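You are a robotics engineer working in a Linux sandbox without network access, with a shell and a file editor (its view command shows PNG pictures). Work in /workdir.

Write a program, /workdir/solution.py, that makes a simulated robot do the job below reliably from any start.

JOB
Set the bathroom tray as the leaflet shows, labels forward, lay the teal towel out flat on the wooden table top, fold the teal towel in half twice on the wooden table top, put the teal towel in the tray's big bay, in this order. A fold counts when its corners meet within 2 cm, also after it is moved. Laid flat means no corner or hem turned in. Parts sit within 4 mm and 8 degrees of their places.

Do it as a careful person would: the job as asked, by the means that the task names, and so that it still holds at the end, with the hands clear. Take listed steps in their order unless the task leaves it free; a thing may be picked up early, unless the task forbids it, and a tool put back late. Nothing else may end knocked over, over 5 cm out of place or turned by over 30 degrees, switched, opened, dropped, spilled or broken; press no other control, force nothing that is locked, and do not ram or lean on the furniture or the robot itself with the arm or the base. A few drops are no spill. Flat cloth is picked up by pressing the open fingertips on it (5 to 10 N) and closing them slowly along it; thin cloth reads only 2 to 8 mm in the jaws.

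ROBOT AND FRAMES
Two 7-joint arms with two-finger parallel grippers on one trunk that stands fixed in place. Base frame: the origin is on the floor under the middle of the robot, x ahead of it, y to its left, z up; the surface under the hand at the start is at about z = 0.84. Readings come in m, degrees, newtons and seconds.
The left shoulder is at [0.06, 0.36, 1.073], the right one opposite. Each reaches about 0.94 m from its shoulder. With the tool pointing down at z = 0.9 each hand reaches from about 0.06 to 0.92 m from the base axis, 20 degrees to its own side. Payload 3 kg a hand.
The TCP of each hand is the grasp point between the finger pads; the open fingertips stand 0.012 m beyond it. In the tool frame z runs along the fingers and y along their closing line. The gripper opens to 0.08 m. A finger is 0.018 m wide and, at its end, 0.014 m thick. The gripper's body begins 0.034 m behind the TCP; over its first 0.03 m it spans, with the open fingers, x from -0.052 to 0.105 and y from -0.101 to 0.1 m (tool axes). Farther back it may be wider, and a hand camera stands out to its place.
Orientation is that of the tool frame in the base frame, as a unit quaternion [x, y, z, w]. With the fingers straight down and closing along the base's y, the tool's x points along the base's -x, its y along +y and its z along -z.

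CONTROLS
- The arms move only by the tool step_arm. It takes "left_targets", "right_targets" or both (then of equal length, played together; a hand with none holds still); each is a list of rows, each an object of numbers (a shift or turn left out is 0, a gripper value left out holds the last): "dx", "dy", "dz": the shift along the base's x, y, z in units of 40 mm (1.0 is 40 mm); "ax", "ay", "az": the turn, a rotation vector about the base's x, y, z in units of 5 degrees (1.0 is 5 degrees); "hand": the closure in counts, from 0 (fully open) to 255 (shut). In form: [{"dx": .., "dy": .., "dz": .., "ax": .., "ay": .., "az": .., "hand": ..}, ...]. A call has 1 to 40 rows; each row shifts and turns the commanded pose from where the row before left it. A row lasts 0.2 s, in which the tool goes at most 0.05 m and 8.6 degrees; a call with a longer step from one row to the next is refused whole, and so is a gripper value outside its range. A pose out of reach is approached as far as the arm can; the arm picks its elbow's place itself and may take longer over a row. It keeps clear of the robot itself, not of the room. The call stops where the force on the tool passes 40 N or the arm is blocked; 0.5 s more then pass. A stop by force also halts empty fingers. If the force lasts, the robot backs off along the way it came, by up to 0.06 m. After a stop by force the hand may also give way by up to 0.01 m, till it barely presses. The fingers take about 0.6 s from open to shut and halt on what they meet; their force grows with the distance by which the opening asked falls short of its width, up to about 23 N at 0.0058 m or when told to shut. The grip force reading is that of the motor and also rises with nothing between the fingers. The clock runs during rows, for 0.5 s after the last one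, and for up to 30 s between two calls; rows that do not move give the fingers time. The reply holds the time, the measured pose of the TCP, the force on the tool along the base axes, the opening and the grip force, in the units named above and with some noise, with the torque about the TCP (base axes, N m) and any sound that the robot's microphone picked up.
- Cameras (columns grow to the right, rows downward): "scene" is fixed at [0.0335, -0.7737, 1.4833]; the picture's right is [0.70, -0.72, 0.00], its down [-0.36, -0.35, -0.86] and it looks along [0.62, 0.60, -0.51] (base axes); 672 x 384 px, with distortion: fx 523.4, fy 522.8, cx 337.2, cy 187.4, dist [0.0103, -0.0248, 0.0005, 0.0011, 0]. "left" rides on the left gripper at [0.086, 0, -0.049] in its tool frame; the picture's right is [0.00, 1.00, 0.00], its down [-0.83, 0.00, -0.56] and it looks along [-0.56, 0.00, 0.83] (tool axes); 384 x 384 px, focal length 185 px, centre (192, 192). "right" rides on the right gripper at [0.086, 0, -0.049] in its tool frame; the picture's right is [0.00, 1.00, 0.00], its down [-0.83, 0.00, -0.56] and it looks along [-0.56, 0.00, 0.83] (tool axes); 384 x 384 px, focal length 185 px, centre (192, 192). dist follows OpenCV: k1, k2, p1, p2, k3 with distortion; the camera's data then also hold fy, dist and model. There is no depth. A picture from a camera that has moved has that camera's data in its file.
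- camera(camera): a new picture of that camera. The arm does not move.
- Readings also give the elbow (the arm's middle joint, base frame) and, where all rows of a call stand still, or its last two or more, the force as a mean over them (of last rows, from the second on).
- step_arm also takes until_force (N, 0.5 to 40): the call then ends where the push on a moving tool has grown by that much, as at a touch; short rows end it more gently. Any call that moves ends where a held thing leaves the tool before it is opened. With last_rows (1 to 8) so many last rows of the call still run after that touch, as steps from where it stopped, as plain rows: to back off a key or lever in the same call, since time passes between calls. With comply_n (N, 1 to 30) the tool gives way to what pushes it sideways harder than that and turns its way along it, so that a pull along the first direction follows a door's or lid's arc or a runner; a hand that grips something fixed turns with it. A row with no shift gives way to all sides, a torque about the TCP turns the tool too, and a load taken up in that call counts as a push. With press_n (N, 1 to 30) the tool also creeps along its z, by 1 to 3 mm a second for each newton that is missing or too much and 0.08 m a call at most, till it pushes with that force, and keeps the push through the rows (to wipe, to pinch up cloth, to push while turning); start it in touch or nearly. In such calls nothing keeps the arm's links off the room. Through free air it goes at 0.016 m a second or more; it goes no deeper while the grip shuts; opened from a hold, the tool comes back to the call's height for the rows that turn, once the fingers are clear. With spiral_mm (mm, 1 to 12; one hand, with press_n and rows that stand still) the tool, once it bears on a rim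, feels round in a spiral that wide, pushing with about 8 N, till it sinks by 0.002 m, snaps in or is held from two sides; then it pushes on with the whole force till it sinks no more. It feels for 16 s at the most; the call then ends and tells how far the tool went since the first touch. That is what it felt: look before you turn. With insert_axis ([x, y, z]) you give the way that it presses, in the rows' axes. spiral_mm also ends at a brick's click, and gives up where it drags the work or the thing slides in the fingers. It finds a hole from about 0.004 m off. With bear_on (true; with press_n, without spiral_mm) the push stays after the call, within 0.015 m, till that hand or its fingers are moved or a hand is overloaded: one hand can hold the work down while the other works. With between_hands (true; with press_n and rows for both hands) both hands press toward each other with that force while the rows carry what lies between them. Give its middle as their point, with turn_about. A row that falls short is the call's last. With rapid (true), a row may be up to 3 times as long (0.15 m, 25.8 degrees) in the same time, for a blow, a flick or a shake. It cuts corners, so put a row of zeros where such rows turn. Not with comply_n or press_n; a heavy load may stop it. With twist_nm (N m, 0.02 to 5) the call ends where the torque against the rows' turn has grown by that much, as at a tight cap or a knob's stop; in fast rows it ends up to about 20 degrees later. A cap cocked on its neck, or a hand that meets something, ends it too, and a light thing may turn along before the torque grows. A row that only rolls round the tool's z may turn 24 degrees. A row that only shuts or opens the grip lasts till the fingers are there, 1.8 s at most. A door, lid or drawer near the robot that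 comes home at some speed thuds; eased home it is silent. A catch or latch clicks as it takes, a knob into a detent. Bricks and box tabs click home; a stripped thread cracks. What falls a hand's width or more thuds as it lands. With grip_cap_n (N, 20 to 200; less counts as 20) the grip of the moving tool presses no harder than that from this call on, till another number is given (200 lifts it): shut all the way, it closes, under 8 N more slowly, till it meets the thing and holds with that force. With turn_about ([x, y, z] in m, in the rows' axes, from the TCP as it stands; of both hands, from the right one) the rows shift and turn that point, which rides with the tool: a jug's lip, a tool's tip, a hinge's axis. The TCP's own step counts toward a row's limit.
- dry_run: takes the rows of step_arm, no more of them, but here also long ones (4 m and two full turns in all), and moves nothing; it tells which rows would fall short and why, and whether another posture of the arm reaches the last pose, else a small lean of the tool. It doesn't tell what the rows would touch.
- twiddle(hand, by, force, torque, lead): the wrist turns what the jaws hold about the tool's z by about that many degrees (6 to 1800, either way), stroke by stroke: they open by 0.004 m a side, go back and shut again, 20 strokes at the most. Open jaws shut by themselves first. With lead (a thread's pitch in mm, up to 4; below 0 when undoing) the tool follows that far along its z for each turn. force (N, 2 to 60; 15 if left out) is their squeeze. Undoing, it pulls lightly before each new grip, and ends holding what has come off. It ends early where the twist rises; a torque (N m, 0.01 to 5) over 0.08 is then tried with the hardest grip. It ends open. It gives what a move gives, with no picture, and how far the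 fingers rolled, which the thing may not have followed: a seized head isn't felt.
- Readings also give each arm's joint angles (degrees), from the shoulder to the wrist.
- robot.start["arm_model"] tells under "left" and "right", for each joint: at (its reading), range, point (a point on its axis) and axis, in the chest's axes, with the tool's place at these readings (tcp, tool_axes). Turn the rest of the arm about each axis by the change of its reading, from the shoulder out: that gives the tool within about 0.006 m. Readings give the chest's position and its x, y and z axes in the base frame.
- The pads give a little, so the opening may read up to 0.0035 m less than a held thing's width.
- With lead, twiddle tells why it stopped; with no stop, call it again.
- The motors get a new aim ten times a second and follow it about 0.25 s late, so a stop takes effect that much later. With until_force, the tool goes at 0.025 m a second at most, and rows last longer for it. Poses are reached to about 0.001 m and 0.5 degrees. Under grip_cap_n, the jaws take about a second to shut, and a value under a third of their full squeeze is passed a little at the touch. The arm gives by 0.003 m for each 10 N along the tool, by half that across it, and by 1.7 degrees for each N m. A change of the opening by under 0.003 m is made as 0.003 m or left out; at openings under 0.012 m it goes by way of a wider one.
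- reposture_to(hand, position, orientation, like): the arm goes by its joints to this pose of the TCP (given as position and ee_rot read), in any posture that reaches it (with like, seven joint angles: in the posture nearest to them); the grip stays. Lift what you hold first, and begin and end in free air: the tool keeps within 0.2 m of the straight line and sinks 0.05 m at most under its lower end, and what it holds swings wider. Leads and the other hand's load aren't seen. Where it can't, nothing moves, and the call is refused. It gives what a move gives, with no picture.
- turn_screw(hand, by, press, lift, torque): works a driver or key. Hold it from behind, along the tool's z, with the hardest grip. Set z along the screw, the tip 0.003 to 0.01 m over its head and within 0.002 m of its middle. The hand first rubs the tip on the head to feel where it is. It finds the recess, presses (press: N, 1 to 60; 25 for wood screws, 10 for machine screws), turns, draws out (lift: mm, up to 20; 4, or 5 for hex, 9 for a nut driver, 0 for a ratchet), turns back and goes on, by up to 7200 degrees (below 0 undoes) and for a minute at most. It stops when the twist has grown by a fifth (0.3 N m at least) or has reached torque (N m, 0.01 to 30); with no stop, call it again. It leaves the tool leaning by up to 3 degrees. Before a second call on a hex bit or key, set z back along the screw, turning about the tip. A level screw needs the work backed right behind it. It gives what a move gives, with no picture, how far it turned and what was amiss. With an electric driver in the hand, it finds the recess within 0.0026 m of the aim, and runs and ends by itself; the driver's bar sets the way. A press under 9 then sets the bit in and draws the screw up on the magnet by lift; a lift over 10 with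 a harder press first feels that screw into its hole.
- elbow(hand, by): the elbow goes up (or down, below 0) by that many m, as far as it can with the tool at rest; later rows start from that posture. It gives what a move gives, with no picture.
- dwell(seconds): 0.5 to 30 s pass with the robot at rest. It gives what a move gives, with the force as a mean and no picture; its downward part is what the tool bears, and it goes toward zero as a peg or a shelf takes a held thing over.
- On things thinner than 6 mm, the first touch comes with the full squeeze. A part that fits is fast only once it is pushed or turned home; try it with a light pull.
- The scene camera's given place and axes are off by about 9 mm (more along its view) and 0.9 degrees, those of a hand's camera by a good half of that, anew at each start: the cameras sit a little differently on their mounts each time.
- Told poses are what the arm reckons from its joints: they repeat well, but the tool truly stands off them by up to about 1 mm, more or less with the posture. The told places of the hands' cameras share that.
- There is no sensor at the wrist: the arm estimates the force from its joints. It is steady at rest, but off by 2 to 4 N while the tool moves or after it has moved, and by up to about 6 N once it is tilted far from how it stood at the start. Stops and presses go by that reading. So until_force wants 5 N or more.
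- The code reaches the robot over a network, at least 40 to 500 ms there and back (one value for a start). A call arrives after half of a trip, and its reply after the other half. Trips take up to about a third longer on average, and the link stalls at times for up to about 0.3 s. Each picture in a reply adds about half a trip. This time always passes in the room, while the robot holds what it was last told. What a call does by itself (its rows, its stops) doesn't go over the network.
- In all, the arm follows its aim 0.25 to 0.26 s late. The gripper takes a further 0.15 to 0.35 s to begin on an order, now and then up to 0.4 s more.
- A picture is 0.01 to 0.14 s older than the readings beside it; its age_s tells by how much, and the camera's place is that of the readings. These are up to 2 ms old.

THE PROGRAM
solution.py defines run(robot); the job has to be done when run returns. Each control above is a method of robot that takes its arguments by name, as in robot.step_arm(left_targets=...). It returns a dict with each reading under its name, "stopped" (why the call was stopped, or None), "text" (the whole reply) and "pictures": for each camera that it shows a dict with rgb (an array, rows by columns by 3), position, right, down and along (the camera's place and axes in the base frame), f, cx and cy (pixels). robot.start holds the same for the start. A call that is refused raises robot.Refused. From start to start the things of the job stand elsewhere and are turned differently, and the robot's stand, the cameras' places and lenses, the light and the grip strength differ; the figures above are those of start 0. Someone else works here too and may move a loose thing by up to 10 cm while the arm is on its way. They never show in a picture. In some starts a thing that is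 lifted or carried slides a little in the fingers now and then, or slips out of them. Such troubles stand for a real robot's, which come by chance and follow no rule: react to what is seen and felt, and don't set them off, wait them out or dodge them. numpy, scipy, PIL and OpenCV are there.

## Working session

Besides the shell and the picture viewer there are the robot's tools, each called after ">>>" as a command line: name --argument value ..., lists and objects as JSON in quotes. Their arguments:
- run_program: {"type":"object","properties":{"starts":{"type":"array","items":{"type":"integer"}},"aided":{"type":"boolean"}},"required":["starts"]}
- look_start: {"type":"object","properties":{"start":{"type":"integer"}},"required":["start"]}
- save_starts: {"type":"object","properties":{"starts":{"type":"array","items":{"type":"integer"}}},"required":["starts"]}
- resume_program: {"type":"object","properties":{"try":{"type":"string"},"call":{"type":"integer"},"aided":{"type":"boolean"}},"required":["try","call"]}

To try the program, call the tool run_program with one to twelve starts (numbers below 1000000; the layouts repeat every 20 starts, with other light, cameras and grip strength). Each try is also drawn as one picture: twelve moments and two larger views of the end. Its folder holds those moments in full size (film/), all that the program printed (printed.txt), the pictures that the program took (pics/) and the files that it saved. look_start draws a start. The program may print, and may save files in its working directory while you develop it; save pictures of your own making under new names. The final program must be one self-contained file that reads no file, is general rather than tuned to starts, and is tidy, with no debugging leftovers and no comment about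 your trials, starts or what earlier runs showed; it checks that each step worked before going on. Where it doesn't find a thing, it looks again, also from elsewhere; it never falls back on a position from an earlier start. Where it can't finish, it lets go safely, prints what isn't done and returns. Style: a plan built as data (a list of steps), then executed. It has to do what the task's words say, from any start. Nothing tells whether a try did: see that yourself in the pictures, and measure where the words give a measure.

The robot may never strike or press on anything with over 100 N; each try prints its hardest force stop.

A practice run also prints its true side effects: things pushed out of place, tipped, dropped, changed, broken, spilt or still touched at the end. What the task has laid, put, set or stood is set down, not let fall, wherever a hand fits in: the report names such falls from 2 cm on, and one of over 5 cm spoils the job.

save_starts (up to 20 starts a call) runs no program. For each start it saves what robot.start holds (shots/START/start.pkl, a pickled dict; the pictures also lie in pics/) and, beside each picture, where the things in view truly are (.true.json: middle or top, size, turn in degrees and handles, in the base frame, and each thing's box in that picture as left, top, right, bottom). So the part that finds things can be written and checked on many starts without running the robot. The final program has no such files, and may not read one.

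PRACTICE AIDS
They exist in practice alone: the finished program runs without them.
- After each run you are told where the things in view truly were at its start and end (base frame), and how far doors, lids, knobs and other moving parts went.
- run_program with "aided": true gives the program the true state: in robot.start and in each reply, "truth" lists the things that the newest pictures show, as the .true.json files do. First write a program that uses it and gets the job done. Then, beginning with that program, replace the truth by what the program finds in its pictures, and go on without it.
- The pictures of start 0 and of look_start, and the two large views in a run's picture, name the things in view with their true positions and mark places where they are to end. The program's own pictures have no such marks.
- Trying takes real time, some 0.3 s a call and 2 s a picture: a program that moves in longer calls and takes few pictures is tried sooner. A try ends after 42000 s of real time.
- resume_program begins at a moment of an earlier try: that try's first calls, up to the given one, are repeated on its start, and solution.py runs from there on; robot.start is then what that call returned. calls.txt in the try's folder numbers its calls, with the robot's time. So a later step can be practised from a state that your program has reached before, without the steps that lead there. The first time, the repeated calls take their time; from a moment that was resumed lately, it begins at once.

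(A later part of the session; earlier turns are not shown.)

```bash
cd /workdir; sed -n '/^TAKE/,$p' runs/062_start1107/log.txt | grep -v straighten | cut -c1-190 | head -90
```

```text
TAKE short (406 -424) (556 -574)
  p41 tip (-3 1) true(-3 4)
  p42 tip (2 -2) true(1 0)
  pinch [403, -423, 858, -77, 6, -22] [558, -576, 857, 148, -15, 10]
  held 0.0046 0.0046 g t321
DRAG_OPEN
  held 0.0043 0.0046 g t325
  held 0.0043 0.0046 g t327
  held 0.0043 0.0046 g t331
TAKE_CORNER
  p44 tip (1 -1) true(0 -1)
  pinch [584, -262, 855, -6, 0, 0]
  held 0.0054 g t342
HANG_AND_LAY
  held 0.0043 0.0046 g t348
  stretch True 0.3673
  held 0.0043 0.0046 g t357
 p45 look t369 (400 -634 843) (695 -630 843) (694 -225 843) (405 -219 843) 0.99
    quad (407 -222) (401 -631) (691 -630) (694 -231) sides (410 290 398 287) bow 12 area 1181 True front 0.371 side -0.190
>> done: lay the towel flat
FOLD_ONCE
  p46 tip (-3 2) true(-2 0)
  p47 tip (0 -3) true(1 0)
  pinch [416, -269, 855, -91, 0, 0] [414, -584, 855, 89, 0, 0]
  held 0.0062 0.0062 g t378
  held 0.0043 0.0062 g t382
 p48 look t388 (698 -629 854) (695 -631 843) (692 -221 843) (707 -249 850) 0.51
    quad (563 -219) (549 -633) (696 -628) (676 -228) sides (415 147 401 114) bow 26 area 579 True front 0.371 side -0.190
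   RAISE ['_run_code:88', '<module>:74', 'run:2253', 'run:2129', 'execute:2113']
>> setback: fold the towel once: it did not come out right
   at [339, 500, 1181, -10, 0, 0] [702, -430, 1161, 0, -19, -1] 0.0799 0.0799
LET_GO
 p50 look t392 (698 -629 854) (695 -631 843) (692 -221 843) (707 -249 850) 0.51
    quad (564 -219) (551 -633) (696 -628) (676 -228) sides (414 145 401 112) bow 27 area 579 True front 0.371 side -0.190
TAKE top (586 -251) (578 -606)
  pinch [586, -251, 858, -92, 3, -4] [578, -606, 855, 88, 0, 0]
  held 0.0081 0.0024 g t410
HANG_AND_LAY
   NOTE ['stopped in row 3 (right hand): the held thing left the tool; the commanded pose is now the measured one'] w 0.0049 0
   RAISE ['hang_and_lay:1960', 'carry_hem:1870', 'carry:1846', 'move:176', 'play:193']
>> setback: lay the towel flat: stopped in row 3 (right hand): the held thing left the tool; the commanded pose is now the measured one
   at [567, -252, 943, -91, 2, -3] [563, -591, 943, 89, 0, 0] 0.0049 0
LET_GO
TRAIL
   NOTE ['left hand out of reach, approached as far as the arm can: row 9 (row 9: the arm is stretched; short by 0.017 m and 3.0 degrees)'] w 0.0046 0.05
 p52 look t426 (665 -516 853) (664 -516 843) (576 -276 843) (647 -265 844) 0.29
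    quad (579 -283) (523 -484) (662 -512) (734 -356) sides (209 142 171 171) bow 37 area 308 True front 0.371 side -0.190
TOW
  pinch [641, -481, 855, 90, 0, 0]
  held 0.0038 g t435
TRAIL
 p53 look t449 (541 -674 847) (481 -493 842) (536 -211 843) (560 -333 849) 0.42
    quad (454 -226) (447 -632) (541 -670) (537 -219) sides (406 101 451 84) bow 23 area 450 True front 0.371 side -0.190
TAKE top (478 -247) (460 -604)
  pinch [478, -247, 855, -91, 0, 0] [460, -604, 855, 89, 0, 0]
  held 0.0081 0.0065 g t466
HANG_AND_LAY
  held 0.0043 0.0043 g t470
  stretch False 0.3786
  held 0.0043 0.0043 g t478
 p55 look t493 (645 -679 843) (576 -634 843) (629 -248 843) (606 -322 843) 0.48
    quad (615 -232) (578 -632) (747 -662) (693 -240) sides (402 172 426 78) bow 26 area 549 True front 0.371 side -0.190
TAKE top (628 -264) (610 -609)
  pinch [628, -264, 863, -95, 11, -13] [610, -609, 855, 85, 0, 0]
  held 0.0043 0.0016 g t506
   RAISE ['pinch:1836', 'check_held:1841']
>> setback: lay the towel flat: the right hand does not hold the towel as it should
   at [631, -266, 860, -96, 12, -13] [610, -609, 858, 85, 1, 0] 0.0043 0.0016
LET_GO
 p58 look t516 (661 -681 843) (585 -639 843) (611 -248 843) (606 -323 843) 0.5
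    quad (597 -239) (588 -636) (762 -646) (690 -240) sides (397 174 412 94) bow 31 area 564 True front 0.371 side -0.190
TAKE top (619 -264) (619 -613)
  pinch [619, -264, 862, -91, 10, -11] [619, -613, 855, 89, 0, 0]
  held 0.0051 0 g t538
   RAISE ['pinch:1836', 'check_held:1841']
>> setback: lay the towel flat: the right hand does not hold the towel as it should
   at [621, -266, 859, -92, 10, -11] [620, -614, 858, 88, 0, 0] 0.0051 0
LET_GO
 p61 look t548 (674 -681 843) (596 -643 843) (605 -251 843) (604 -325 843) 0.5
    quad (586 -238) (599 -640) (772 -641) (686 -243) sides (402 174 407 100) bow 32 area 566 True front 0.371 side -0.190
TAKE top (608 -268) (626 -615)
  pinch [608, -268, 861, -89, 9, -10] [626, -615, 855, 91, 0, 0]
  held 0.0078 0 g t564
   RAISE ['pinch:1836', 'check_held:1841']
>> setback: lay the towel flat: the right hand does not hold the towel as it should
   at [609, -269, 858, -89, 9, -10] [628, -615, 858, 91, 1, 0] 0.0078 0
LET_GO
 p64 look t573 (688 -680 843) (607 -646 843) (591 -252 843) (599 -325 843) 0.51
    quad (573 -242) (610 -642) (784 -635) (677 -242) sides (401 175 406 104) bow 33 area 569 True front 0.371 side -0.190
>> not done: lay the towel flat, fold the towel once, fold the towel again, put the towel in the bay
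```

```bash
cd /workdir; python3 dev/tv.py .27 4 62:1107:45,48,52,53,55,58 62:1097:45,48 2>&1 | tail -2; sed -n '/^HANG/,/^STOW/p' runs/062_start1097/log.txt | cut -c1-150
```

```text
HANG_AND_LAY
  held 0.0046 0.0046 g t374
  stretch True 0.3743
  held 0.0046 0.0046 g t383
 p47 look t395 (400 -486 843) (697 -488 843) (701 -78 843) (406 -76 843) 1
    quad (409 -75) (406 -483) (697 -484) (700 -77) sides (408 291 408 291) bow 9 area 1204 True front 0.373 side -0.040
>> done: lay the towel flat
FOLD_ONCE
  p48 tip (-1 -3) true(1 -2)
  p49 tip (-2 -2) true(3 1)
  pinch [420, -128, 855, -90, 0, 0] [417, -435, 855, 90, 0, 0]
  held 0.0046 0.007 g t404
  held 0.0046 0.0032 g t408
 p50 look t414 (683 -494 849) (695 -487 843) (698 -75 843) (702 -87 853) 0.52
    quad (556 -71) (552 -495) (690 -494) (703 -79) sides (425 138 415 146) bow 6 area 588 True front 0.373 side -0.040
>> done: fold the towel once
FOLD_TWICE
  p51 tip (12 -2) true(13 6)
  p51 hem (653 -76) shift -2
  pinch [652, -92, 859, -2, 0, -6]
  held 0.008 g t422
  held 0.007 g t426
 p52 look t432 (682 -496 849) (695 -489 843) (687 -481 860) (690 -493 853) 0.27
    quad (553 -284) (547 -484) (693 -492) (697 -284) sides (200 146 209 144) bow 4 area 291 True front 0.373 side -0.040
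>> done: fold the towel again
STOW
```

```bash
cd /workdir; python3 dev/tv.py .27 4 62:1107:45,48,52,53,55,58 62:1097:47,50
```

```text
(no output)
```

View /workdir/v/a.png

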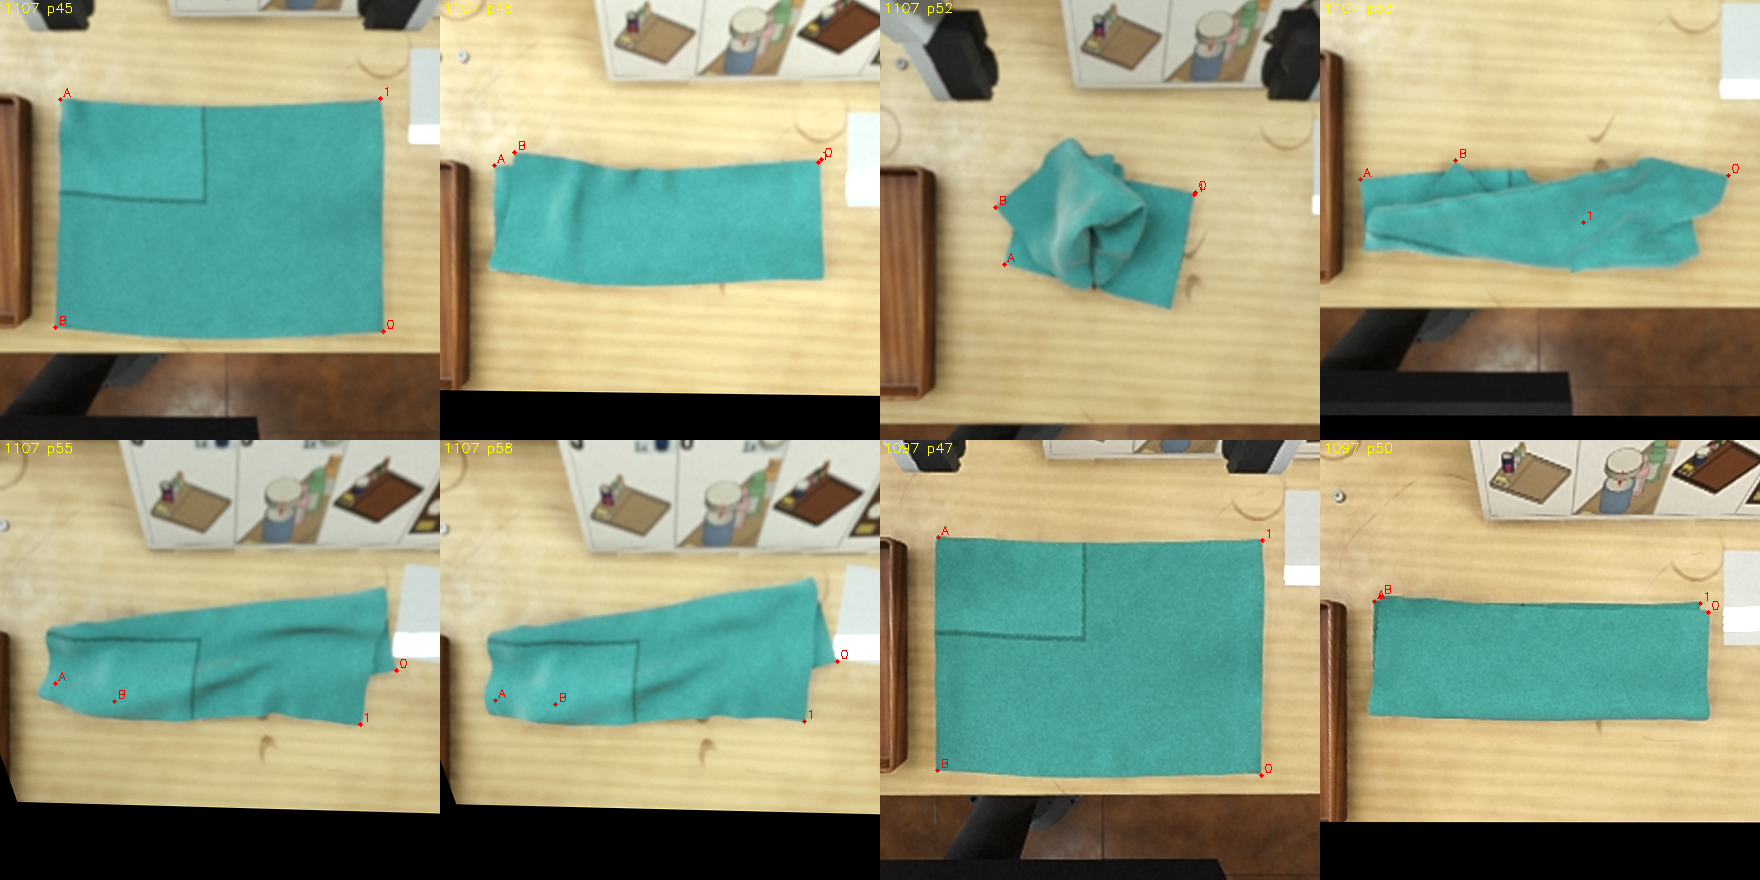

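```bash
cd /workdir; a=""; for s in 1093 1094 1114 1087 1081 1098 1086 1091; do n=$(sed -n '/^FOLD_TWICE/,$p' runs/062_start$s/log.txt | grep -m1 ' look t' | awk '{print substr($1,2)}'); a="$a 62:$s:$n"; sed -n '/^FOLD_ONCE/,/^STOW/p' runs/062_start$s/log.txt | grep -E 'look|quad|hem|pinch|tip' | tail -7 | cut -c1-100 | sed -n '1,3p;5,6p' | tr '\n' '|' | sed 's/  */ /g'; echo; done; python3 dev/tv.py .125 4 $a
```

```text
 p55 look t476 (650 -528 856) (643 -534 843) (650 -120 843) (653 -132 853) 0.52| quad (505 -111) (500 -533) (650 -526) (653 -122) sides (422 150 404 148) bow 11 area 592 True fr| p56 tip (10 -2) true(10 7)| pinch [603, -137, 859, 0, 0, -6]| p57 look t494 (650 -528 849) (642 -533 843) (650 -512 860) (649 -526 855) 0.27|
 p57 look t635 (601 -478 854) (594 -483 843) (598 -69 843) (602 -80 853) 0.52| quad (456 -62) (450 -486) (600 -477) (602 -74) sides (424 150 404 147) bow 12 area 581 True fron| p58 tip (8 3) true(8 9)| pinch [552, -86, 859, 0, 0, -6]| p59 look t658 (601 -479 849) (593 -484 843) (599 -463 860) (600 -476 855) 0.27|
 p46 look t377 (599 -484 855) (592 -490 843) (597 -79 843) (601 -91 852) 0.51| quad (455 -67) (448 -488) (597 -484) (599 -84) sides (421 149 400 146) bow 12 area 576 True fron| p47 tip (9 0) true(7 6)| pinch [550, -94, 859, 0, 0, -6]| p48 look t393 (599 -486 849) (591 -491 843) (598 -471 860) (601 -480 854) 0.26|
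 p48 look t449 (702 -628 856) (697 -634 843) (699 -223 843) (704 -238 854) 0.51| quad (558 -215) (557 -635) (705 -626) (700 -224) sides (420 148 402 142) bow 15 area 592 True fr| p49 tip (-9 3) true(-8 2)| pinch [650, -239, 859, 1, 0, -6]| p50 look t469 (702 -629 850) (695 -635 843) (705 -615 862) (708 -620 853) 0.28|
 p52 look t451 (609 -588 855) (603 -588 843) (604 -176 843) (609 -186 854) 0.51| quad (463 -169) (458 -595) (610 -590) (611 -183) sides (426 152 407 149) bow 12 area 602 True fr| p53 tip (10 -5) true(12 -2)| pinch [561, -193, 859, 0, 0, -6]| p54 look t468 (607 -588 849) (602 -587 843) (605 -578 861) (607 -591 854) 0.27|
 p52 look t464 (651 -439 856) (648 -436 843) (646 -23 843) (651 -36 852) 0.51| quad (506 -21) (504 -441) (650 -440) (651 -30) sides (421 146 410 145) bow 8 area 591 True front| p53 tip (9 1) true(9 8)| pinch [601, -42, 859, 0, 0, -6]| p54 look t484 (650 -440 849) (646 -437 843) (649 -429 860) (651 -441 855) 0.25|
 p55 look t450 (650 -539 859) (645 -543 850) (648 -132 844) (649 -140 853) 0.51| quad (503 -126) (506 -545) (652 -538) (650 -136) sides (419 147 401 148) bow 9 area 587 True fro| p56 tip (9 1) true(11 5)| pinch [600, -148, 859, 0, 0, -6]| p57 look t468 (650 -541 850) (645 -545 844) (651 -530 864) (651 -545 856) 0.27|
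 p69 look t713 (652 -583 861) (650 -585 843) (648 -174 843) (649 -185 854) 0.51| quad (503 -171) (506 -589) (652 -581) (649 -177) sides (418 147 403 146) bow 8 area 583 True fro| p70 tip (9 0) true(10 -3)| pinch [600, -191, 859, 0, 0, -6]| p71 look t734 (654 -584 849) (649 -585 843) (653 -567 860) (651 -581 855) 0.27|
```

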